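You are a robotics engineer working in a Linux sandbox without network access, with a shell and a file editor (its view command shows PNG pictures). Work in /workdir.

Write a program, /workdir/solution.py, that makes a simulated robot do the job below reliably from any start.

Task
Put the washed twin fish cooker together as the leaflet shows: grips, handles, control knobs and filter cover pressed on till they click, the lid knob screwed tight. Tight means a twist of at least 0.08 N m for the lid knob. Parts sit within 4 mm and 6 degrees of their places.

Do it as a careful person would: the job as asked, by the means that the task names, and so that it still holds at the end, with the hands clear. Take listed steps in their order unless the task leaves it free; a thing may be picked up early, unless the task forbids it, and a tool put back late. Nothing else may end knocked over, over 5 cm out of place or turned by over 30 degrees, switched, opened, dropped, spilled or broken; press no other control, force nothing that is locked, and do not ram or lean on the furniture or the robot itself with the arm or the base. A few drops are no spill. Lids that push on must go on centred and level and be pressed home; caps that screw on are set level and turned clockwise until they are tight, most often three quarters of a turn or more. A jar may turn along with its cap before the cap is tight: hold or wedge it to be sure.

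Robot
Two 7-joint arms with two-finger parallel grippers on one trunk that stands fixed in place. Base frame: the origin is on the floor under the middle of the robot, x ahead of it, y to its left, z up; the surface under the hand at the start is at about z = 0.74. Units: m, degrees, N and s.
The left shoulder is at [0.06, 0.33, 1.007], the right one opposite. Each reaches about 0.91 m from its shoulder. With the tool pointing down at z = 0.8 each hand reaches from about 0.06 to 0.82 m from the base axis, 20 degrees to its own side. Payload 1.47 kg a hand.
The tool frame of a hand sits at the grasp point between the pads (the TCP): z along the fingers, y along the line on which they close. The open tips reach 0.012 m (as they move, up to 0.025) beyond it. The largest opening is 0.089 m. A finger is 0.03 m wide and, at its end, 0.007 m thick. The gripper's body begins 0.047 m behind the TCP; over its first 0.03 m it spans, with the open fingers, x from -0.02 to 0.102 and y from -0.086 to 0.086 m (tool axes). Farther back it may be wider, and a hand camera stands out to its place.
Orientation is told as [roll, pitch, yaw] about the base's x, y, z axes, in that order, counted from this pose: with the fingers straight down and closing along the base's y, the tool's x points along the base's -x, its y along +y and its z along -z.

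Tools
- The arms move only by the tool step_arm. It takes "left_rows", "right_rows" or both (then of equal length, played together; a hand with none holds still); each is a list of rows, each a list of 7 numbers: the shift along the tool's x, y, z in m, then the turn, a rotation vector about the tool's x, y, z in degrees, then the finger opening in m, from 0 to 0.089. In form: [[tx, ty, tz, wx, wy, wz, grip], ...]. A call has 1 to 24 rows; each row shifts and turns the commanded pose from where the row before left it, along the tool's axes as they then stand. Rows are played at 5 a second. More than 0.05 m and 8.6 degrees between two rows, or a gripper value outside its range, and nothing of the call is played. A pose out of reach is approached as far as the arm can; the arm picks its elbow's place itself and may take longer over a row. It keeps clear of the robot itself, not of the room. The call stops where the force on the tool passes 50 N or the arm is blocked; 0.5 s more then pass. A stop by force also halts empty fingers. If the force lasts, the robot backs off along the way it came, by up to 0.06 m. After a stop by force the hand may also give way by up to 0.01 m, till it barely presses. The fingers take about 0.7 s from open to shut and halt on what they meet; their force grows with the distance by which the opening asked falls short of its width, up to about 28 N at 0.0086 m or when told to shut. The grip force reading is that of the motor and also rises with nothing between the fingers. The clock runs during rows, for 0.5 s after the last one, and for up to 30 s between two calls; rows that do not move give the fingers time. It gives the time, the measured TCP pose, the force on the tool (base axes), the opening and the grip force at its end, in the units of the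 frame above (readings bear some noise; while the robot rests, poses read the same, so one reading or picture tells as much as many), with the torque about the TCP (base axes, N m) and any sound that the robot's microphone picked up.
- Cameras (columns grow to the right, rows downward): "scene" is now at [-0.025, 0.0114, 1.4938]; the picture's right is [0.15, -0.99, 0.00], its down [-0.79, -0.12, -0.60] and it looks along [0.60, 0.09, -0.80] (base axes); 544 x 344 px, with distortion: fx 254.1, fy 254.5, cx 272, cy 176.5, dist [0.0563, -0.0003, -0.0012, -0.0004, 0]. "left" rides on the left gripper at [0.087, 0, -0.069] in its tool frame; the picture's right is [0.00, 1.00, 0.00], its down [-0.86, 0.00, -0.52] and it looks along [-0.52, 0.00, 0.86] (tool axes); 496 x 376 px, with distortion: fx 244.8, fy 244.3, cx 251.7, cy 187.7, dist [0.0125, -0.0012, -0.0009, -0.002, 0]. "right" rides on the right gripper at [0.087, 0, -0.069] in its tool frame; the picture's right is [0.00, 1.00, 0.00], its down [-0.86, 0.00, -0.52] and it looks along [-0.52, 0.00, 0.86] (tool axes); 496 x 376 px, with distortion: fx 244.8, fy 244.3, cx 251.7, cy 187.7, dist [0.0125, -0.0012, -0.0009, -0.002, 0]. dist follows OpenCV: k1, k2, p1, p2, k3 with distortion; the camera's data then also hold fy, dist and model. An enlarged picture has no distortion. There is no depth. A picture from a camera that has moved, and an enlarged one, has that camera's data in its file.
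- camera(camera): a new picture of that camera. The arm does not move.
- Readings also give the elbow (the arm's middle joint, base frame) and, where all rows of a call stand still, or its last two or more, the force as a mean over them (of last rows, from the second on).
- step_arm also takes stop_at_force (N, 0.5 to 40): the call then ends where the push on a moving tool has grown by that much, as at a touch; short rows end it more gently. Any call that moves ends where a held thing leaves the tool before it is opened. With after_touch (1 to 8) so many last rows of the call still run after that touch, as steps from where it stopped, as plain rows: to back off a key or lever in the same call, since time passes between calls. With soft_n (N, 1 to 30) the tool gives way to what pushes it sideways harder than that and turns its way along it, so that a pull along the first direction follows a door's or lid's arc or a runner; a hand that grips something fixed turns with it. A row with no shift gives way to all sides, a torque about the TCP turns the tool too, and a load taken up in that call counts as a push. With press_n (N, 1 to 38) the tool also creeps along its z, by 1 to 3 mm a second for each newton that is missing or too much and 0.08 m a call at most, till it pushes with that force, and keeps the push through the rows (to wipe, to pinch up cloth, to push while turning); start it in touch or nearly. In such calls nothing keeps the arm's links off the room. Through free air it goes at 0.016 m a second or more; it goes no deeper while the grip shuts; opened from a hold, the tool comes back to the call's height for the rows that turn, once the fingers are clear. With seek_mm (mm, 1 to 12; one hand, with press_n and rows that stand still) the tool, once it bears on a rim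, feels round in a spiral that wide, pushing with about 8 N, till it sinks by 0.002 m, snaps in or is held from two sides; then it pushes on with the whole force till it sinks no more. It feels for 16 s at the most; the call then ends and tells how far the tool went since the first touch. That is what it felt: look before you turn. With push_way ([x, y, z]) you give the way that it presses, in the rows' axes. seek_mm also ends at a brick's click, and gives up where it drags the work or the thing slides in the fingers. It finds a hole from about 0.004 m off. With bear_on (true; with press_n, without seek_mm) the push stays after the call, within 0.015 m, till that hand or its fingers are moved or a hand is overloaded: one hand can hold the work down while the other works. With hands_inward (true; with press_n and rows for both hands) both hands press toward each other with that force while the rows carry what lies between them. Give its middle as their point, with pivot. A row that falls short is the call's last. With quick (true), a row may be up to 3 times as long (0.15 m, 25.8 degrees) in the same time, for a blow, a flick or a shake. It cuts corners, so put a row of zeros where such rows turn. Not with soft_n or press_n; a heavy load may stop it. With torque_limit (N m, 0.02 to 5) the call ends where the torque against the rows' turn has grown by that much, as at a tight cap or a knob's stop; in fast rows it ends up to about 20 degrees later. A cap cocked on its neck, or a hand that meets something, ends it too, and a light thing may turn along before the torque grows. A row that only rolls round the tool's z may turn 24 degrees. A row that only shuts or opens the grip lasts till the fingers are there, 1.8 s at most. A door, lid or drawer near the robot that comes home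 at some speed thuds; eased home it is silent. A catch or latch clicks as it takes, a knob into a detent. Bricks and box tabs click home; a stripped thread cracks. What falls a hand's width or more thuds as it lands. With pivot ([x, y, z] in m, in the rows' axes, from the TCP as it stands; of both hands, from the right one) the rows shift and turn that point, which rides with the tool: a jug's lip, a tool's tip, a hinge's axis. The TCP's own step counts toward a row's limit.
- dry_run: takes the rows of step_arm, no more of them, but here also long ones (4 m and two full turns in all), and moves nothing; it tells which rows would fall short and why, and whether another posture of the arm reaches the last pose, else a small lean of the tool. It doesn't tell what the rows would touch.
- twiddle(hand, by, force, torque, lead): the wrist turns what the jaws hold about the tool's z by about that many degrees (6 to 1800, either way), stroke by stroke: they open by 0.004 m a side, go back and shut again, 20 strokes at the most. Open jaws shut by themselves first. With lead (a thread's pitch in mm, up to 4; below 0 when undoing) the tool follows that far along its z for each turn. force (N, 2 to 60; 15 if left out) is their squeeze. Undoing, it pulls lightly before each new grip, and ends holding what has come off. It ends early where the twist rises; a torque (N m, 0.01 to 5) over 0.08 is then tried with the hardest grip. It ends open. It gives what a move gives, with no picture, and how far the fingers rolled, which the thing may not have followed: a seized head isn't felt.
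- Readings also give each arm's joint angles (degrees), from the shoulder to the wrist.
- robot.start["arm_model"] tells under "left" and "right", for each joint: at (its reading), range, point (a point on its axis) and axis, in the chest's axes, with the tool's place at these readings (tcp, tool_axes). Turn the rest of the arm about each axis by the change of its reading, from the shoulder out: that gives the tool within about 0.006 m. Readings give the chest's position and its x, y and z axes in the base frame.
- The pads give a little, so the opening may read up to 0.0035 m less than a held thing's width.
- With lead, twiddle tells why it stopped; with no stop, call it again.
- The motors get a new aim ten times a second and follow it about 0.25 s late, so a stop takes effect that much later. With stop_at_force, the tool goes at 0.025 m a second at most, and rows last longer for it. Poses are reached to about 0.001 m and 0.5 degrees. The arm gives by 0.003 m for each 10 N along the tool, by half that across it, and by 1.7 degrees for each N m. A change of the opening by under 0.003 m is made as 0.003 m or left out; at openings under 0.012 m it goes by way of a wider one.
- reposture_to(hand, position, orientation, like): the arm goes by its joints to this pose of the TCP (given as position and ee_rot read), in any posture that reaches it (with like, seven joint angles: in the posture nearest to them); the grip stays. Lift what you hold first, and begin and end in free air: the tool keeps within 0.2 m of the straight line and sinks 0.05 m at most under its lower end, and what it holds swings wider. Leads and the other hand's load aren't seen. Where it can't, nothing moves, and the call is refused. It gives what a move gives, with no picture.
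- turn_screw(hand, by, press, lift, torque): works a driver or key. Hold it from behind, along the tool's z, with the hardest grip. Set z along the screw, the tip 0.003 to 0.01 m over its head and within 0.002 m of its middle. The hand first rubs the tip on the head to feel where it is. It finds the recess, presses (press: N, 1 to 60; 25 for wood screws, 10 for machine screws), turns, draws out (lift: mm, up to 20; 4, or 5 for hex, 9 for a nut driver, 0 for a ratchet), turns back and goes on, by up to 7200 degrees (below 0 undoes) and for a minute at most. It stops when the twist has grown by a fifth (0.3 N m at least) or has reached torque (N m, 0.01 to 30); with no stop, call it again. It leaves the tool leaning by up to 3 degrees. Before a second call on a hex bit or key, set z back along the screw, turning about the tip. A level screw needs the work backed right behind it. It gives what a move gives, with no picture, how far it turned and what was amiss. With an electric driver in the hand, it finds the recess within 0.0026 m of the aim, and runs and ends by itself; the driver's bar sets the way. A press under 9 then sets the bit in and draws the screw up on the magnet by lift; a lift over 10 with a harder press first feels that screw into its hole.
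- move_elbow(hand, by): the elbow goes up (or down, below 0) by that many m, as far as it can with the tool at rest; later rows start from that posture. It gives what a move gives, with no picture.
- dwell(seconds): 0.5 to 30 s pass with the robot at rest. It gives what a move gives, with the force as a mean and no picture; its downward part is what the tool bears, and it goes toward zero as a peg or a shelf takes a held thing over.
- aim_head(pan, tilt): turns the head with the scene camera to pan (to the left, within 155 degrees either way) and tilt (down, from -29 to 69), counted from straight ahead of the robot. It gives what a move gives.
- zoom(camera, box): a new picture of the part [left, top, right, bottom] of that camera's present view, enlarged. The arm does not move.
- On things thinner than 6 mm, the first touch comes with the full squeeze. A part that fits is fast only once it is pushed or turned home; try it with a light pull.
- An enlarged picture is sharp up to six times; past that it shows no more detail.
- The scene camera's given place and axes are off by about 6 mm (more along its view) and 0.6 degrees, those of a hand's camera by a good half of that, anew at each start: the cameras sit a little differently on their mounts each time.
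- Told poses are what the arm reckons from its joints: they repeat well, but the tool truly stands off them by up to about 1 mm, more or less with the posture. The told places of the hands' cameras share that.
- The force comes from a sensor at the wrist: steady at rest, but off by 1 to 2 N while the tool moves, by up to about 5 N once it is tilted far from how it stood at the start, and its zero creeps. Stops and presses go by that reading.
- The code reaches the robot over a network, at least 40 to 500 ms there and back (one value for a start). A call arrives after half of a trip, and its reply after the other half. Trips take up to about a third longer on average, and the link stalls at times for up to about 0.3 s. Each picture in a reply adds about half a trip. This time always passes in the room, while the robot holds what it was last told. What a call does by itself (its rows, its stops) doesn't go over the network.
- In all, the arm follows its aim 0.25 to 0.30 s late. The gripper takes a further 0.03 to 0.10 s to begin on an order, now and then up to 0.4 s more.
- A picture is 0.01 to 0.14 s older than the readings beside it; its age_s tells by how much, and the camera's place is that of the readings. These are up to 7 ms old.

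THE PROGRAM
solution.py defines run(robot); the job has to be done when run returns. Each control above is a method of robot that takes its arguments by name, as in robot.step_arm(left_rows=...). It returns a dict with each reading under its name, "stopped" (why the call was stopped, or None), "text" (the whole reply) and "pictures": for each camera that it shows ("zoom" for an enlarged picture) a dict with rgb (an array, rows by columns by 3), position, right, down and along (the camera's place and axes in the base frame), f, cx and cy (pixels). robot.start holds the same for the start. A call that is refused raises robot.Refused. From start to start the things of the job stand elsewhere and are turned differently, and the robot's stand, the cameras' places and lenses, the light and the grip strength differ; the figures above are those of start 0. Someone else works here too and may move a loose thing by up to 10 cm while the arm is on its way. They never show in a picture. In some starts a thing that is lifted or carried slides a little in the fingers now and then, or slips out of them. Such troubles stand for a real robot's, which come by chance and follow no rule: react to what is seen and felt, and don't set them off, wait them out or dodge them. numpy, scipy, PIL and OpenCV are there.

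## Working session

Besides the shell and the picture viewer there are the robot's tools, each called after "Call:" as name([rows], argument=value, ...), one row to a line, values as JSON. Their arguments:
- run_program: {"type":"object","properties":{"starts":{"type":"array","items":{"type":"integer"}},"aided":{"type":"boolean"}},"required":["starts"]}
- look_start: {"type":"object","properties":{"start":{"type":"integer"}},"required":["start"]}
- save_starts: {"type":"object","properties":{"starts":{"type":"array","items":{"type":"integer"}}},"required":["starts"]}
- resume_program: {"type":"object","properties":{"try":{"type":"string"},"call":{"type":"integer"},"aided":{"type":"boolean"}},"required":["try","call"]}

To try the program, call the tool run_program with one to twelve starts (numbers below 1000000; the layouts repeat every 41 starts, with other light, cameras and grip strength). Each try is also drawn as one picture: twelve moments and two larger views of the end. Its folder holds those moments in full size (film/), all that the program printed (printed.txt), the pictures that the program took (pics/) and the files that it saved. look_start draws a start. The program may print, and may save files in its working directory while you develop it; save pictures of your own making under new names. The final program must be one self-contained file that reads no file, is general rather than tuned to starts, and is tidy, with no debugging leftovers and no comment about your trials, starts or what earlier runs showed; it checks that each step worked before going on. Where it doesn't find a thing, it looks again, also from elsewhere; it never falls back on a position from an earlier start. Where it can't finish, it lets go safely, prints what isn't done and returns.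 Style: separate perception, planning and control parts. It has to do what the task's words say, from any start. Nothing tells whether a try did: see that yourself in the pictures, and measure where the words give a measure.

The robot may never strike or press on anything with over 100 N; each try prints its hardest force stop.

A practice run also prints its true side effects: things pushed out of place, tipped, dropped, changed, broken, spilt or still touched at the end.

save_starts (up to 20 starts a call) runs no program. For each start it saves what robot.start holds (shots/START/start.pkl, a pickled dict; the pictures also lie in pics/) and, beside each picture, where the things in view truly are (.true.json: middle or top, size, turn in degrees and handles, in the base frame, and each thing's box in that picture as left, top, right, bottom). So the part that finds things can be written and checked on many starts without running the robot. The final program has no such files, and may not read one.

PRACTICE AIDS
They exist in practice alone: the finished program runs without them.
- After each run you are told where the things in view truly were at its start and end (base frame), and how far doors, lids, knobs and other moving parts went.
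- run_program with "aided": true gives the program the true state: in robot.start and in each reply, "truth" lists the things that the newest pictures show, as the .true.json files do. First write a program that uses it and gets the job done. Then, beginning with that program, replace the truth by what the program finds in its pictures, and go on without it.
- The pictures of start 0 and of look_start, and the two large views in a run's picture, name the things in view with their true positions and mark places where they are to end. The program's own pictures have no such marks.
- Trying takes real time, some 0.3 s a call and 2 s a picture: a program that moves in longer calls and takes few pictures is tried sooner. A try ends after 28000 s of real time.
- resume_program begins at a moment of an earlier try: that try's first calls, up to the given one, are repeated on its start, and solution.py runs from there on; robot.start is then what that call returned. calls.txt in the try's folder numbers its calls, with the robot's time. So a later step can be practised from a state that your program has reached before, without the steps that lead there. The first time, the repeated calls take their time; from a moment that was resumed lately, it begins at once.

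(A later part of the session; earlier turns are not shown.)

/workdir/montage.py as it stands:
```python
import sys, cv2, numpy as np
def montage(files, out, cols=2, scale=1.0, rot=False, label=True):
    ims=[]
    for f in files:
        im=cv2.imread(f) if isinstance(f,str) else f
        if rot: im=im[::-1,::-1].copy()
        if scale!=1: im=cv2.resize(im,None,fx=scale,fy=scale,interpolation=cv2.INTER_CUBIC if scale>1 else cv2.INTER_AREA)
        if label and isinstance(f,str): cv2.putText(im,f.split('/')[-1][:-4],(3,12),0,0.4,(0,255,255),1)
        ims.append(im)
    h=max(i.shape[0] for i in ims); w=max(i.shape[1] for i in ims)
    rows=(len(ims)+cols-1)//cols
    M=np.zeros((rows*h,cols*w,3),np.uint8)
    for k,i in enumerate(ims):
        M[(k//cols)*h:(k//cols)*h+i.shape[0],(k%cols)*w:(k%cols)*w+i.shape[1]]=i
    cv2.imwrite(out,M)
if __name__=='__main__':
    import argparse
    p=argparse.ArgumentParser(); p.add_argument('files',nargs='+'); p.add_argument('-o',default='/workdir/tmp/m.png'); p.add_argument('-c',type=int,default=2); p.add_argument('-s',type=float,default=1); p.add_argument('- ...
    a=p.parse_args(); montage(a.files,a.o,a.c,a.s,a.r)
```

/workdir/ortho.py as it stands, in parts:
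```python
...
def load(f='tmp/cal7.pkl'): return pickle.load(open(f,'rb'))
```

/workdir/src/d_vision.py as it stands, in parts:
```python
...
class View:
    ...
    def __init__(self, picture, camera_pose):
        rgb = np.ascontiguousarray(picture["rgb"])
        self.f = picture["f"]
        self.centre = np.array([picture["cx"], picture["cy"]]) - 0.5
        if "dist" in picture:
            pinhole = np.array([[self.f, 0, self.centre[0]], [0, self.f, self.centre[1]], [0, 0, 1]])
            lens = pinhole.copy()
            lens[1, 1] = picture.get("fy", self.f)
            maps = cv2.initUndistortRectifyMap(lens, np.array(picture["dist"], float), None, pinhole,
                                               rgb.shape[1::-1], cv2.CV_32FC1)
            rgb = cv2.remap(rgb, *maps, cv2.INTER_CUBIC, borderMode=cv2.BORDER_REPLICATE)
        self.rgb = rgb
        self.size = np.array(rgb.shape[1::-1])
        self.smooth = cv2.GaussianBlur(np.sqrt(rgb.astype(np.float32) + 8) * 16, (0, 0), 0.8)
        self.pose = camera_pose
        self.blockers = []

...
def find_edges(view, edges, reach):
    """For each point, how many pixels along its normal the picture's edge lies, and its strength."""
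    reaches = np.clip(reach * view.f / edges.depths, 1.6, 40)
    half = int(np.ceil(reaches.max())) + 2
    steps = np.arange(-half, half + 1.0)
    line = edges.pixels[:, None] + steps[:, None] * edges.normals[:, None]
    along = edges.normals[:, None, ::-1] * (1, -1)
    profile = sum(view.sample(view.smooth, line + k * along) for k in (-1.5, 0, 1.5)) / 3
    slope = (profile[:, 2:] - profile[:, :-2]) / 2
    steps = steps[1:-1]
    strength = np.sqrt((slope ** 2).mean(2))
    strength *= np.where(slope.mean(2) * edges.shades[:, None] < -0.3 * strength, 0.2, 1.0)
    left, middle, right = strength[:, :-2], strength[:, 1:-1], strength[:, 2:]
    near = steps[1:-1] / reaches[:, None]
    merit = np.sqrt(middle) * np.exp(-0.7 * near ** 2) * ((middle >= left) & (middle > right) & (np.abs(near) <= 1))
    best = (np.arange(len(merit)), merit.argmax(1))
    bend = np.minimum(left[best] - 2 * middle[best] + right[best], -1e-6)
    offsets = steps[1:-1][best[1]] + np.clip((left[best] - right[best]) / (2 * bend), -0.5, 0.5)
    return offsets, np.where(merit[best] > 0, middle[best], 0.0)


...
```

```bash
cd /workdir && cat devshapes.py dimfit.py devlib.py tmp/t.py
```

```text
import sys; sys.path.insert(0,'/workdir')
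for _f in ('a_geometry','b_shape','d_vision'): exec(open(f'/workdir/src/{_f}.py').read())
class D(dict):
    __getattr__=dict.__getitem__
def housing(p):
    s=Shape(4)
    outer,inner=centred(p.W,p.D,12),centred(p.wi,p.di,8)
    s.prism(outer,8,p.H,1.5,foot=False); s.prism(inner[::-1],8,p.H,1.5,foot=False); s.walls(outer,inner,8,p.H)
    s.block(-p.bw/2,p.bw/2,-p.bd/2,p.bd/2,0,p.bh,2,shade=1)
    s.block(-p.kw/2,p.kw/2,99,p.ky,p.kz0,p.kz,2,shade=1)
    for k in(-1,1):
        s.post(k*p.hx,p.hy,p.hd,p.kz,p.hz,foot=False)
        s.block(*sorted((k*119,k*p.tx)),p.tc-p.ty,p.tc+p.ty,p.tz-4,p.tz,0.7)
        for j in(-1,1): s.post(k*p.px,p.pc+j*p.py,p.pd,p.tz,p.pz,1,foot=False,crease=True)
    o,i=rectangle(p.cx0,p.cx1,p.cy0,p.cy1,3),rectangle(p.cx0+3,p.cx1-3,p.cy0+3,p.cy1-3,1)
    s.prism(o,p.cz0,p.cz,1.2,shade=1); s.solid(p.cx0,p.cx1,p.cy0,p.cy1,p.cz0,p.cz)
    return s
def pot(p):
    s=Shape(4)
    s.prism(centred(p.W,p.D),p.H-2,p.H); s.prism(centred(p.wi,p.di,5)[::-1],0,p.H,0.5,foot=False,crease=True)
    s.walls(centred(p.W,p.D),centred(p.wi,p.di),p.H-2,p.H); s.walls(centred(p.wo,p.do),centred(p.wi,p.di),0,p.H)
    s.prism(centred(p.wo,p.do,7),0,p.H-2,1.5,shade=1); s.solid(-p.wi/2,p.wi/2,-p.di/2,p.di/2,0,3)
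    return s
def heater(p):
    s=Shape(3)
    s.block(-p.W/2,p.W/2,p.y0,p.y1,p.z0,p.H,1.5,shade=1)
    for k in(-1,1):
        s.post(k*p.sx,p.sy,p.sd,p.H,p.sz,0.8,foot=False,crease=True)
        for a in range(-30,211,30):
            s.paint(rectangle(p.r0,p.r1,-p.tw/2,p.tw/2)@turn(UP,a)[:2,:2].T+(k*p.sx,p.sy),p.H,-1)
        s.tube([(k*p.ux,p.y0+8,p.uz),(k*p.ux,p.uy,p.uz),(k*p.ux,p.uy,p.ez),(k*p.ux,p.ey1,p.ez),(k*p.ex,p.ey1,p.ez),(k*p.ex,p.ey0,p.ez),(k*p.ix,p.ey0,p.ez),(k*p.ix,p.iy,p.ez),(0,p.iy,p.ez)],p.td,10,1)
    s.paint(circle(p.lr,0,p.sy,12),p.lz,-1)
    return s
def lid(p):
    s=Shape(3)
    W,Dp=p.W/2,p.D/2
    o=np.array([(W,Dp),(p.nx,Dp),(p.nx,p.ny),(-p.nx,p.ny),(-p.nx,Dp),(-W,Dp),(-W,-Dp),(-p.f1,-Dp),(-p.f1,p.fy),(-p.f0,p.fy),(-p.f0,-Dp),(p.f0,-Dp),(p.f0,p.fy),(p.f1,p.fy),(p.f1,-Dp),(W,-Dp)])
    s.prism(o,p.z0,p.z1,0.5); s.solid(-W,W,p.fy,p.ny,p.z0,p.z1)
    for k in(-1,1):
        o=np.array([(p.ox,p.oy),(p.g,p.oy),(p.g,p.iy),(p.ix,p.iy),(p.ix,-p.iy),(p.g,-p.iy),(p.g,-p.oy),(p.ox,-p.oy)])*k+(0,p.cy)
        s.prism(o,p.z1,p.fz,0.3,shade=1)
        s.solid(*sorted((k*p.ix,k*p.ox)),p.cy-p.oy,p.cy+p.oy,p.z1,p.fz)
        for j in(-1,1): s.solid(*sorted((k*p.g,k*p.ox)),*sorted((p.cy+j*p.iy,p.cy+j*p.oy)),p.z1,p.fz)
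    for i in range(6): s.paint(centred(p.sw,p.sl,0,(i-2.5)*p.sp,p.cy),p.z1,1)
    s.post(0,p.ty,p.td,p.z1,p.tz,0.8,foot=False,crease=True)
    return s
def guard(p):
    s=Shape(4)
    s.prism(centred(p.W,p.D),0,p.H,0.5)
    for i in range(16): s.prism(centred(p.sw,p.sl,0,(i-7.5)*p.sp,0)[::-1],0,p.bz,0,foot=False)
    s.block(-p.ft/2,p.ft/2,-p.fl/2,p.fl/2,p.H,p.fz,0.5,foot=False)
    return s
def basket(p):
    s=Shape(3)
    s.prism(centred(p.W,p.D,4),p.H-3,p.H,0.5); s.prism(centred(p.W-2*p.t,p.D-2*p.t,1)[::-1],p.H-3,p.H,0.5)
    s.block(-p.tw/2,p.tw/2,p.y0,p.y1,p.tz-p.tt,p.tz,0.3)
    s.block(-p.tw/2,p.tw/2,p.y1-3,p.y1,p.H,p.tz-p.tt,0.3,foot=False)
    s.block(-p.pw/2,p.pw/2,p.py-p.pl/2,p.py+p.pl/2,p.tz,p.pz,1,foot=False,crease=True)
    return s
def cup(p):
    s=Shape(2)
    s.prism(centred(p.W,p.D,4),0,p.H,1.2); s.prism(centred(p.W-2*p.t,p.D-2*p.t,1.5)[::-1],0,p.H,1,foot=False); s.solid(-p.W/2+1,p.W/2-1,-p.D/2+1,p.D/2-1,0,p.H-3)
    return s
def grip(p):
    s=Shape(2)
    s.block(-p.W/2,p.W/2,-p.D/2,p.D/2,0,p.h,0.3,shade=1); s.block(-p.W2/2,p.W2/2,-p.D2/2,p.D2/2,p.h,p.H,3,shade=1,foot=False)
    return s
def knob(p):
    s=Shape(2)
    s.post(0,0,p.d,0,p.H,1.5); s.paint(rectangle(-p.w/2,p.w/2,-p.r1,-p.r0),p.H,1)
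    return s
def handle(p):
    s=Shape(2)
    s.block(-p.W/2,p.W/2,p.y1,p.y2,0,p.H,1.2,shade=1); s.block(-p.w/2,p.w/2,p.y0,p.y1,p.z0,p.z1,3)
    return s
def filt(p):
    s=Shape(2); s.block(-p.W/2,p.W/2,-p.D/2,p.D/2,0,p.H,0.8); return s
def cover(p):
    s=Shape(2); s.block(-p.W/2,p.W/2,-p.D/2,p.D/2,0,p.H,1,shade=1)
    for i in range(7): s.paint(centred(p.sw,p.sl,0,(i-3)*p.sp,0),p.H,-1)
    return s
def lidknob(p):
    s=Shape(2); s.post(0,0,p.d,p.h,p.H,2,shade=1); s.post(0,0,p.ds,0,p.h,0.5,shade=1); return s
def T(x,y,z,yaw,dx=0,dy=0): return flat(x,y,z,yaw)@pose((dx*MM,dy*MM,0))
# name: builder, params, fixed, pose in start 0
M={
'housing':(housing,D(W=238,D=198,wi=230,di=190,H=125,bw=244,bd=204,bh=8,kw=120,ky=156,kz0=30,kz=96,hx=42,hy=133,hd=8,hz=112,tx=150,ty=38,tc=-10,pc=-10,tz=96,px=138,py=26,pd=8,pz=108,cx0=119,cx1=162,cy0=47,cy1=99,cz0=55,cz=80),T(.631,.26,.74,-82,-6.5,-27)),
'pot':(pot,D(W=246,D=206,H=100,wi=218,di=178,wo=224,do=184),T(.592,.857,.748,-174)),
'heater':(heater,D(W=128,y0=64,y1=111,z0=82,H=128,sx=38,sy=87.5,sd=6,sz=138,r0=17,r1=22,tw=2,ux=20,uz=108,uy=32,ez=12,ey1=3,ex=83.5,ey0=-108,ix=29,iy=-36,td=7,lr=4,lz=129),T(.524,.561,.748,-92)),
'lid':(lid,D(W=246,D=206,nx=33,ny=67,f0=36,f1=70,fy=-69,z0=6,z1=9,ox=33,oy=25,ix=30,iy=22,g=12,cy=23,fz=29,sw=3.5,sl=32,sp=8.3,ty=-42,td=6,tz=21),T(.536,-.055,.748,0)),
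'guard':(guard,D(W=200,D=140,H=4,sw=5,sl=128,sp=11.8,bz=3,ft=3,fl=60,fz=60),T(.53,-.365,.748,173)),
'basket':(basket,D(W=91,D=131,H=58,t=3,tw=24,y0=-101,y1=-63,tz=84,tt=3,pw=8,pl=15,py=-87,pz=94),T(.358,.142,.74,98,0,18)),
'cup':(cup,D(W=33,D=43,H=40,t=2.5),T(.344,.645,.748,-45)),
'grip':(grip,D(W=24,D=84,h=12,W2=24,D2=84,H=24),T(.332,.593,.748,-92)),
'knob':(knob,D(d=30,H=17,w=2,r0=4,r1=14),T(.327,.796,.748,178)),
'handle':(handle,D(W=24,y1=32,y2=60,H=18,w=22,y0=-60,z0=0.5,z1=17),T(.713,-.013,.748,0)),
'filt':(filt,D(W=57,D=41,H=9),T(.74,-.13,.748,0)),
'cover':(cover,D(W=74,D=58,H=12,sw=4,sl=38,sp=9),T(.74,-.278,.748,0)),
'lidknob':(lidknob,D(d=34,h=14,H=28,ds=18),T(.689,-.346,.748,171)),
}
def make_view(c):
    return View(c,pose(c['P'],c['R']))
def overlay(view,items,scale=1,gamma=0.7,reach=None):
    im=((view.rgb[...,::-1]/255.)**gamma*255).astype('u1')
    if scale!=1: im=cv2.resize(im,None,fx=scale,fy=scale,interpolation=cv2.INTER_CUBIC)
    for shape,place in items:
        e=visible_edges(shape,place,view)
        if not len(e.pixels): continue
        ok=np.ones(len(e.pixels),bool)
        if reach:
            o,s=find_edges(view,e,reach); ok=s>1.5
        for p,k in zip(e.pixels,ok):
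            q=(p+0.5)*scale-0.5; cv2.circle(im,(int(q[0]*8),int(q[1]*8)),6,(0,255,0) if k else (0,0,255),-1,cv2.LINE_AA,3)
    return im
from devshapes import *
import pickle, scipy.sparse as sp
from devlib import R_of
def finger_boxes(w):
    return np.array([[[-0.017,min(k*(w/2-0.001),k*(w/2+0.016)),-0.08],[0.017,max(k*(w/2-0.001),k*(w/2+0.016)),0.014]] for k in(-1,1)]+[[[-0.03,-0.09,-0.2],[0.03,0.09,-0.035]]])
def dimfit(S,M,iters=(3,3,2,2,1.5,1,1,0.7,0.7),fixed={},he=None,free_tilt=()):
    names=list(M); P={n:D(M[n][1]) for n in names}; TT={n:M[n][2].copy() for n in names}
    col={}; N=0
    for n in names: col[n]=N; N+=6+len(P[n])
    cams=sorted(set(c['cam']+c.get('run','') for c in S)); ccol={h:N+6*i for i,h in enumerate(cams)}; N+=6*len(cams)
    grp=[];g=-1
    for c in S:
        if c['box'] is None: g+=1
        grp.append(g)
    g0=N; N+=6*(g+1); x=np.zeros(N)
    if he is not None:
        for h in cams: x[ccol[h]:ccol[h]+6]=he[h]
    V=[View(c,None) for c in S]
    def given(c):
        R=np.array([c['right'],c['down'],c['along']]).T; u,_,v=np.linalg.svd(R); return pose(c['position'],u@v)
    G=[given(c) for c in S]
    prior=np.zeros(N)
    for n in names:
        prior[col[n]:col[n]+6]=[1/2e-3,1/2e-3,1/3e-4,1/1e-3,1/1e-3,1/0.02]
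        if n in free_tilt: prior[col[n]+2:col[n]+5]=[1/3e-3,1/0.02,1/0.02]
        prior[col[n]+6:col[n]+6+len(P[n])]=[1e3 if k in fixed.get(n,()) else 1/3. for k in P[n]]
    for h in cams: prior[ccol[h]:ccol[h]+6]=[1/3e-3]*3+[1/0.005]*3
    prior[g0:]=np.tile([1/5e-4]*3+[1/1.5e-3]*3,g+1)
    for reach in iters:
        H=np.diag(prior**2); b=-prior**2*x; stats={}
        shapes={};dsh={}
        for n in names:
            P[n]=D({k:M[n][1][k]+x[col[n]+6+i] for i,k in enumerate(M[n][1])})
            TT[n]=nudged(M[n][2],x[col[n]:col[n]+6]); shapes[n]=M[n][0](P[n]); dsh[n]=[]
            for k in P[n]:
                q=D(P[n]); q[k]+=1e-5; r=M[n][0](q).rows
                dsh[n].append((r[:,:3]-shapes[n].rows[:,:3])/1e-5 if r.shape==shapes[n].rows.shape else np.zeros_like(shapes[n].rows[:,:3]))
                dsh[n][-1]=(dsh[n][-1],(r[:,12]-shapes[n].rows[:,12])/1e-5 if r.shape==shapes[n].rows.shape else np.zeros(len(shapes[n].rows)))
        for i,(c,v) in enumerate(zip(S,V)):
            cc=ccol[c['cam']+c.get('run','')]; gc=g0+6*grp[i]; h=c['cam']
            v.pose=nudged(G[i]@nudged(np.eye(4),x[cc:cc+6]),x[gc:gc+6])
            fb=(finger_boxes(c['st'][h+'_gripper_width']),pose(c['st'][h+'_position'],R_of(c['st'][h+'_ee_rot'])))
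            for n in names:
                if np.linalg.norm(TT[n][:3,3]-v.eye)>0.5 or n not in c.get('only',names): continue
                v.blockers=[fb]+[(shapes[m].boxes,TT[m]) for m in names if m!=n and np.linalg.norm(TT[m][:3,3]-TT[n][:3,3])<0.35 and m in c.get('only',names)]
                e=visible_edges(shapes[n],TT[n],v)
                if len(e.rows)<5: continue
                o,s=find_edges(v,e,reach*MM); gr=pixel_gradient(v,e)
                sc=np.clip(reach*MM*v.f/e.depths,1.6,40)
                w=np.clip((s-1)/4,0,1)*(1-np.minimum((o/sc)**2,1))**2
                sig=np.hypot(0.5,0.3e-3*v.f/e.depths)*3
                w=w/sig**2*np.where(v.f/e.depths<900,0.3,1)
                gl=gr@TT[n][:3,:3]; pixmm=v.f/e.depths
                Jd=np.array([(gl*d[e.rows]).sum(1)+dr[e.rows]*pixmm for d,dr in dsh[n]]).T
                Jo=np.c_[gr,np.cross(e.points-TT[n][:3,3],gr)]
                Jv=-np.c_[gr,np.cross(e.points-v.eye,gr)]
                Jc=np.c_[Jv[:,:3]@G[i][:3,:3],Jv[:,3:]@G[i][:3,:3]]
                J=np.c_[Jo,Jd,Jc,Jv]; idx=np.r_[col[n]+np.arange(6+len(P[n])),cc+np.arange(6),gc+np.arange(6)]
                H[np.ix_(idx,idx)]+=J.T@(J*w[:,None]); b[idx]+=J.T@(w*o)
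                stats.setdefault(n,[]).append((o/pixmm)[s>2]*1e3)
        x+=np.linalg.solve(H,b)
    sd=np.sqrt(np.diag(np.linalg.inv(H)))
    for n in names:
        d=x[col[n]:col[n]+6]
        print(n,'pose',(d[:3]*1e3).round(1),np.degrees(d[3:]).round(2),'mad %.2f'%np.median(abs(np.concatenate(stats.get(n,[[0]])))))
        print('    ',','.join(f"{k}={M[n][1][k]+x[col[n]+6+i]:.1f}"+('?' if sd[col[n]+6+i]>0.8 else '') for i,k in enumerate(M[n][1])))
    for h in cams: print(h,(x[ccol[h]:ccol[h]+3]*1e3).round(2),np.degrees(x[ccol[h]+3:ccol[h]+6]).round(3))
    y=x[g0:].reshape(-1,6); print('view sd',(y[:,:3].std(0)*1e3).round(2),np.degrees(y[:,3:].std(0)).round(3))
    for v in V: v.blockers=[]
    return V,shapes,TT,P
if __name__=='__main__':
    S=pickle.load(open('runs/007_start0/shots.pkl','rb'))
    he={'left':np.r_[-1.3e-3,-2.5e-3,3e-3,0,0.001,0.001],'right':np.r_[0.8e-3,-2e-3,2.5e-3,np.radians([0.15,0.15,0.35])]}
    V,shapes,TT,P=dimfit(S,M,he=he)
    pickle.dump(([v.pose for v in V],TT,{n:dict(p) for n,p in P.items()}),open('tmp/fit7.pkl','wb'))
    from montage import montage
    items=[(shapes[n],TT[n]) for n in M]
    montage([overlay(V[i],items,0.85) for i in (7,9,17,18,31,26,56,57,35,63,72,49,76,83,43,50)],'tmp/m.png',4)
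import numpy as np, cv2, os, pickle
from scipy.spatial.transform import Rotation as Rot
R0=np.diag([-1.,1,-1])
def R_of(rpy): return Rot.from_euler('xyz',rpy,degrees=True).as_matrix()@R0
def Rz(a): return Rot.from_euler('z',a,degrees=True).as_matrix()
SH={'left':np.array([0.06,0.33,1.007]),'right':np.array([0.06,-0.33,1.007])}
class Dev:
    def __init__(s,robot):
        s.r=robot; s.st=robot.start; s.shots=[]; s.grip={h:s.st[h+'_gripper_width'] for h in SH}
        s.yaw={'left':0.,'right':0.}
        s.truth={}
        s.note(s.st)
    def note(s,r):
        s.last_truth=r.get('truth')
    def pose(s,h): return np.array(s.st[h+'_position']),R_of(s.st[h+'_ee_rot'])
    def move(s,h,p,R,grip=None,step=0.045,**kw):
        if grip is not None: s.grip[h]=grip
        p=np.array(p,float)
        p0,Rc=s.pose(h)
        rv=Rot.from_matrix(Rc.T@R).as_rotvec()
        n=int(max(np.ceil(np.linalg.norm(p-p0)/step),np.ceil(np.degrees(np.linalg.norm(rv))/8),1))
        rows=[]
        for i in range(n):
            Ri=Rc@Rot.from_rotvec(rv*i/n).as_matrix()
            rows.append([float(x) for x in list(Ri.T@(p-p0)/n)+list(np.degrees(rv)/n)+[min(s.grip[h],0.089)]])
        for i in range(0,n,24):
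            s.st=s.r.step_arm(**{h+'_rows':rows[i:i+24]},**kw)
        s.brief(h,p,R)
        return s.st
    def brief(s,h,p=None,R=None):
        st=s.st
        extra=[l for l in st['text'].split('\n') if not l.startswith(('left_','right_','chest','head','clock','stops so','left joints','right joints'))]
        e=''
        if p is not None:
            p1,R1=s.pose(h); e='err %.1fmm %.1fdeg'%(1e3*np.linalg.norm(p1-p),np.degrees(Rot.from_matrix(R1.T@R).magnitude()))
        print(h[0],st[h+'_position'],st[h+'_ee_rot'],'q',st[h+'_joint angles'],'F',st[h+'_wrist_force'],'w',st[h+'_gripper_width'],e,extra)
    def pic(s,h,tag='',box=None):
        r=s.r.camera(camera=h) if box is None else s.r.zoom(camera=h,box=[int(round(b)) for b in box])
        c=dict(r['pictures'][h if box is None else 'zoom'])
        c['rgb']=np.array(c['rgb']); c['tag']=tag; c['cam']=h; c['truth']=r.get('truth'); c['box']=box
        c['st']={k:v for k,v in s.st.items() if k.startswith(('left_','right_','head'))}
        s.shots.append(c); return c
    def save(s): pickle.dump(s.shots,open('shots.pkl','wb'))
def px(c,p):
    d=np.array(p)-c['position']; z=d@c['along']
    return np.array([c['cx']+c['f']*(d@c['right'])/z, c['cy']+c['f']*(d@c['down'])/z])
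def tool_R(yaw,tilt=0,az=0):
    """yaw about vertical, then lean so that fingers point toward azimuth az by tilt"""
    a=np.radians(az); ax=np.array([np.sin(a),-np.cos(a),0])
    return Rot.from_rotvec(ax*np.radians(tilt)).as_matrix()@Rz(yaw)@R0
CAMP=np.array([0.087,0,-0.069])
def view_pose(target,dist,R,off=12):
    """TCP so that target is seen at dist, 'off' degrees from the tool z toward -x"""
    d=np.array([-np.sin(np.radians(off)),0,np.cos(np.radians(off))])
    return np.array(target)-R@(CAMP+dist*d)
def zoom_box(c,target,radius):
    u=px(c,target); z=(np.array(target)-c['position'])@c['along']
    r=max(radius*c['f']/z,32); H,W=c['rgb'].shape[:2]
    w=min(r*W/H,W/2); r=min(r,H/2)
    x=np.clip(u[0],w,W-w); y=np.clip(u[1],r,H-r)
    return [x-w,y-r,x+w,y+r]
import sys; sys.path.insert(0,'/workdir')
for _f in ('a_geometry','f_arm'): exec(open(f'/workdir/src/{_f}.py').read())
import pickle
from devlib import R_of, tool_R
st=pickle.load(open('shots/0/start.pkl','rb'))
chest=pose(st['chest position'],np.array(st['chest axes']).T)
A={h:Arm(st['arm_model'][h],chest) for h in('left','right')}
for h in A:
  for sw in (0,20):
    T=np.array([pose(p,tool_R(y,t,az)) for p,y,t,az in (([0.5,0.1,0.9],170,0,0),([0.3,0.0,1.0],100,20,40),([0.7,0.0,0.8],-100,30,0),([0.35,-0.2,1.1],-100,0,0))])
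    P=A[h].solve(T,sw); F,e,w=A[h].forward(P.joints)
    print(h,sw,[np.round(gap(a,b),4).tolist() for a,b in zip(T,F)],P.joints.round(0).tolist(),P.slack.round(3))
S=[c for c in pickle.load(open('runs/007_start0/shots.pkl','rb')) if c['box'] is None]
def jac(arm,q):
    Q=np.tile(q,(8,1)); Q[1:]+=np.eye(7)*0.01; F=arm.forward(Q)[0]
    return F[0],np.array([difference(f,F[0]) for f in F[1:]]).T/0.01
for a,b in zip(S,S[1:]):
    h=a['cam']
    if b['cam']!=h: continue
    q=np.array(a['st'][h+'_joint angles']); T0=pose(a['st'][h+'_position'],R_of(a['st'][h+'_ee_rot'])); T1=pose(b['st'][h+'_position'],R_of(b['st'][h+'_ee_rot']))
    d=difference(T1,T0)
    for s in np.linspace(0,1,60):
        F,J=jac(A[h],q); q=q+np.linalg.pinv(J)@difference(nudged(T0,d*s),F)
    print((q-b['st'][h+'_joint angles']).round(0), np.round(np.array(b['st'][h+'_joint angles'])-a['st'][h+'_joint angles']))
```

View /workdir/tmp/leaflet.png

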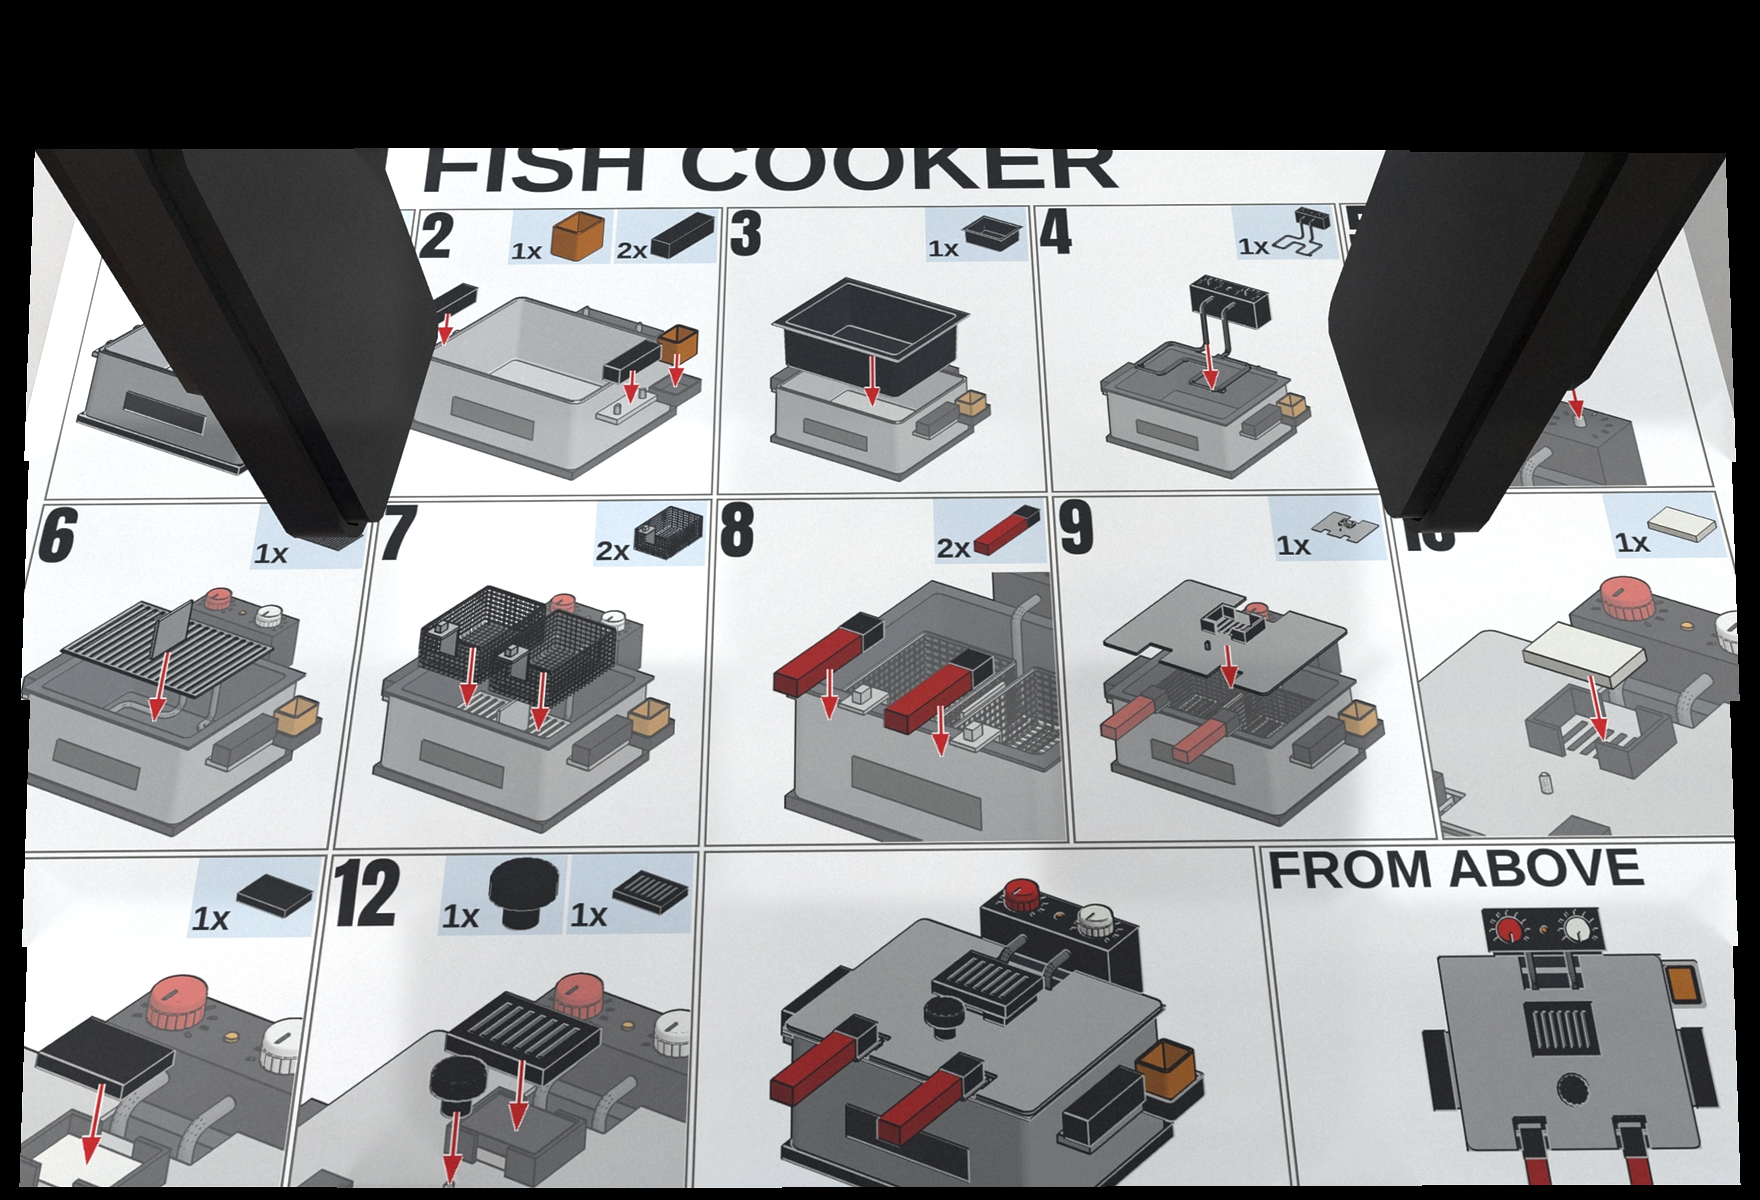

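View /workdir/start0/pics/000_scene.png

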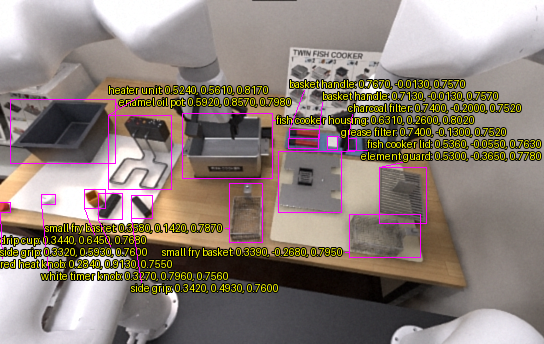

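```bash
cd /workdir && sed -i 's/ty=38,tc=-10,pc=-10,tz=96,px=138,py=26,pd=8,pz=108/ty=38,tc=-37,pc=-37,tz=95,px=137,py=24,pd=8,pz=108/' devshapes.py && sed -i 's/self.smooth = cv2.GaussianBlur(np.sqrt(rgb.astype(np.float32) + 8) \* 16, (0, 0), 0.8)/self.smooth = cv2.GaussianBlur(rgb.astype(np.float32), (0, 0), 0.8)/' src/d_vision.py && time python3 dimfit.py
```

```text
housing pose [ 0.7 -0.3 -0.1] [-0.01  0.01  0.22] mad 0.25
     W=236.8,D=198.5,wi=231.4,di=187.1,H=125.3,bw=243.0,bd=204.2,bh=8.0?,kw=118.5,ky=154.9,kz0=29.9?,kz=94.8,hx=41.0,hy=132.2,hd=5.3,hz=112.5?,tx=149.5,ty=38.8,tc=-38.8,pc=-37.3,tz=91.6,px=137.7,py=24.4,pd=8.3,pz=109.3,cx0=119.4,cx1=162.5,cy0=43.7,cy1=95.5,cz0=61.2,cz=80.0
pot pose [ 0.2  0.9 -0.1] [0.02 0.   0.23] mad 0.12
     W=245.5,D=205.6,H=100.2,wi=216.8,di=176.9,wo=226.5?,do=179.8
heater pose [-0.1  0.9  0. ] [ 0.02 -0.02 -0.17] mad 0.16
     W=129.2,y0=64.3?,y1=111.8?,z0=82.7,H=128.3,sx=38.0,sy=88.0?,sd=6.0,sz=138.2,r0=17.0,r1=22.2,tw=2.4,ux=22.0,uz=110.3,uy=32.1?,ez=10.3,ey1=0.4?,ex=82.0,ey0=-106.0?,ix=28.0,iy=-37.3?,td=7.5,lr=3.9,lz=129.7
lid pose [0.3 0.7 0. ] [-0.    0.   -0.08] mad 0.14
     W=244.8,D=205.0,nx=33.5,ny=65.6,f0=35.6,f1=70.3,fy=-69.5,z0=6.9,z1=10.7,ox=32.9,oy=24.9,ix=29.9,iy=22.0,g=12.2,cy=22.0,fz=29.1,sw=3.9,sl=31.8,sp=8.4,ty=-42.1,td=3.7,tz=22.1
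guard pose [ 0.1 -0.1 -0.1] [ 0.   -0.01 -0.03] mad 0.44
     W=200.5,D=139.2,H=2.5,sw=6.3,sl=132.2,sp=11.8,bz=4.2,ft=3.5,fl=58.7,fz=59.1
basket pose [-0.7  0.3 -0. ] [-0.03  0.   -0.26] mad 0.29
     W=90.1,D=130.4,H=58.6,t=1.7,tw=22.9,y0=-102.0,y1=-63.9,tz=82.9,tt=4.4,pw=7.5,pl=13.6,py=-87.7,pz=93.6
cup pose [0.2 0.6 0.3] [0.   0.02 0.21] mad 0.17
     W=32.8,D=42.7,H=39.8,t=2.9
grip pose [0.4 1.3 0. ] [ 0.   -0.   -0.19] mad 0.18
     W=23.1,D=83.5,h=16.2?,W2=22.8,D2=83.3,H=23.5
knob pose [ 0.2  0.7 -0.2] [ 0.   -0.    0.84] mad 0.28
     d=29.4,H=16.8,w=2.2,r0=2.6,r1=12.6
handle pose [ 0.4  0.1 -0. ] [ 0.   -0.   -0.06] mad 0.15
     W=23.7,y1=30.4?,y2=60.4?,H=17.5,w=21.6,y0=-58.6?,z0=0.9,z1=16.0
filt pose [0.5 0.4 0.3] [-0.    0.   -0.13] mad 0.16
     W=56.5,D=40.5,H=8.8
cover pose [ 0.2  0.4 -0.1] [ 0.    0.   -0.08] mad 0.10
     W=73.6,D=57.5,H=12.2,sw=4.2,sl=38.2,sp=8.7
lidknob pose [0.2 0.6 0. ] [-0.   -0.   -0.02] mad 0.16
     d=33.5,h=15.2,H=28.4,ds=17.4
left [-1.25 -2.25  3.73] [0.054 0.045 0.133]
right [ 0.62 -2.27 -0.25] [0.192 0.208 0.366]
view sd [0.15 0.17 0.19] [0.023 0.029 0.03 ]
real	0m17.261s
user	0m22.007s
sys	0m0.422s
```

```bash
cd /workdir && cp src/d_vision.py tmp/d_vision_bak.py && python3 - <<'E'
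s=open('src/d_vision.py').read()
s=s.replace("self.smooth = cv2.GaussianBlur(rgb.astype(np.float32), (0, 0), 0.8)","self.smooth = cv2.GaussianBlur((rgb.astype(np.float32) / 255) ** 2.2, (0, 0), 0.8)")
s=s.replace("""    strength = np.sqrt((slope ** 2).mean(2))
""","""    strength = np.sqrt((slope ** 2).mean(2))
    level = 116 * (profile[:, 1:-1].mean(2) + 0.002) ** -0.545
""")
s=s.replace("""    merit = np.sqrt(middle) *""","""    merit = np.sqrt(middle * level[:, 1:-1]) *""")
s=s.replace("np.where(merit[best] > 0, middle[best], 0.0)","np.where(merit[best] > 0, (middle * level[:, 1:-1])[best], 0.0)")
s=s.replace("-1e-6)\n    offsets","-1e-9)\n    offsets")
open('src/d_vision.py','w').write(s)
E
time python3 dimfit.py
```

```text
housing pose [ 0.6 -0.3 -0.1] [-0.01  0.02  0.22] mad 0.25
     W=236.7,D=198.3,wi=231.7,di=187.5,H=125.5,bw=243.1,bd=204.5,bh=8.0?,kw=118.7,ky=155.1,kz0=30.0?,kz=95.1,hx=41.0,hy=132.4,hd=4.9,hz=112.7?,tx=149.5,ty=38.7,tc=-38.4,pc=-37.6,tz=92.0,px=137.7,py=24.2,pd=8.3,pz=109.5,cx0=119.0,cx1=162.5,cy0=43.8,cy1=95.7,cz0=61.3,cz=80.5
pot pose [ 0.1  0.9 -0.1] [ 0.02 -0.    0.23] mad 0.14
     W=245.7,D=205.8,H=100.3,wi=217.0,di=177.1,wo=226.5?,do=179.9
heater pose [-0.1  0.8  0. ] [ 0.02 -0.03 -0.16] mad 0.14
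     W=129.3,y0=64.3?,y1=111.9?,z0=83.0,H=128.5,sx=38.0,sy=88.0?,sd=5.8,sz=138.4,r0=17.1,r1=22.0,tw=2.2,ux=22.0,uz=110.4,uy=32.1?,ez=10.5,ey1=0.3?,ex=82.0,ey0=-106.0?,ix=28.0,iy=-37.4?,td=7.7,lr=3.7,lz=129.9
lid pose [0.2 0.7 0.1] [-0.01  0.   -0.07] mad 0.15
     W=245.2,D=205.3,nx=33.5,ny=65.7,f0=35.7,f1=70.2,fy=-69.6,z0=8.9,z1=10.6,ox=33.1,oy=25.0,ix=29.9,iy=21.9,g=12.1,cy=22.0,fz=29.2,sw=4.1,sl=32.0,sp=8.4,ty=-42.1,td=3.8,tz=21.9
guard pose [ 0.1  0.1 -0. ] [ 0.01  0.   -0.04] mad 0.47
     W=200.5,D=139.1,H=2.6,sw=6.1,sl=131.7,sp=11.8,bz=4.0,ft=3.5,fl=58.7,fz=59.3
basket pose [-0.7  0.2 -0. ] [-0.03  0.01 -0.29] mad 0.26
     W=90.0,D=130.0,H=58.8,t=1.6,tw=22.7,y0=-101.8,y1=-63.8,tz=83.2,tt=4.5,pw=7.6,pl=13.4,py=-87.7,pz=93.9
cup pose [0.2 0.6 0.3] [0.   0.02 0.23] mad 0.15
     W=32.9,D=42.8,H=39.8,t=2.9
grip pose [ 0.4  1.2 -0. ] [ 0.01 -0.   -0.15] mad 0.19
     W=23.2,D=84.0,h=15.1?,W2=23.1,D2=83.7,H=23.7
knob pose [ 0.2  0.6 -0.2] [ 0.   -0.    0.87] mad 0.30
     d=29.4,H=16.8,w=2.3,r0=2.6,r1=12.7
handle pose [ 0.4  0.1 -0. ] [-0.   -0.   -0.13] mad 0.18
     W=23.9,y1=30.5?,y2=60.6?,H=17.8,w=21.3,y0=-58.9?,z0=0.0,z1=16.8
filt pose [0.5 0.3 0.3] [-0.    0.   -0.12] mad 0.15
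     W=56.3,D=40.3,H=8.9
cover pose [ 0.2  0.4 -0.2] [ 0.    0.   -0.09] mad 0.09
     W=73.8,D=57.6,H=12.4,sw=4.1,sl=38.1,sp=8.7
lidknob pose [0.2 0.6 0. ] [-0.   -0.    0.01] mad 0.14
     d=33.7,h=15.3,H=28.5,ds=17.6
left [-1.29 -2.12  3.59] [0.064 0.057 0.137]
right [ 0.6  -2.02 -0.43] [0.239 0.204 0.363]
view sd [0.16 0.16 0.17] [0.031 0.03  0.027]
real	0m16.432s
user	0m21.348s
sys	0m0.240s
```

```bash
cd /workdir && cp src/d_vision.py tmp/d_vision_linear.py && cp tmp/d_vision_bak.py src/d_vision.py && sed -i 's/self.smooth = cv2.GaussianBlur(rgb.astype(np.float32), (0, 0), 0.8)/self.smooth = cv2.GaussianBlur(np.sqrt(rgb.astype(np.float32) + 8) * 16, (0, 0), 0.8)/' src/d_vision.py && python3 - <<'E'
import pickle, numpy as np
from montage import montage
S=pickle.load(open('runs/008_start4/shots.pkl','rb'))
g=lambda c:((c['rgb'][...,::-1]/255.)**0.7*255).astype('u1')
montage([g(S[i]) for i in (0,2,4,5,6,7,8,9,10,11,12,13,14,15,16,17)],'tmp/m.png',4)
montage([g(S[i]) for i in (21,22,23,24,25,26,27,28,29,30,31,32,33,34,35,36)],'tmp/m2.png',4)
E
```

```text
(no output)
```

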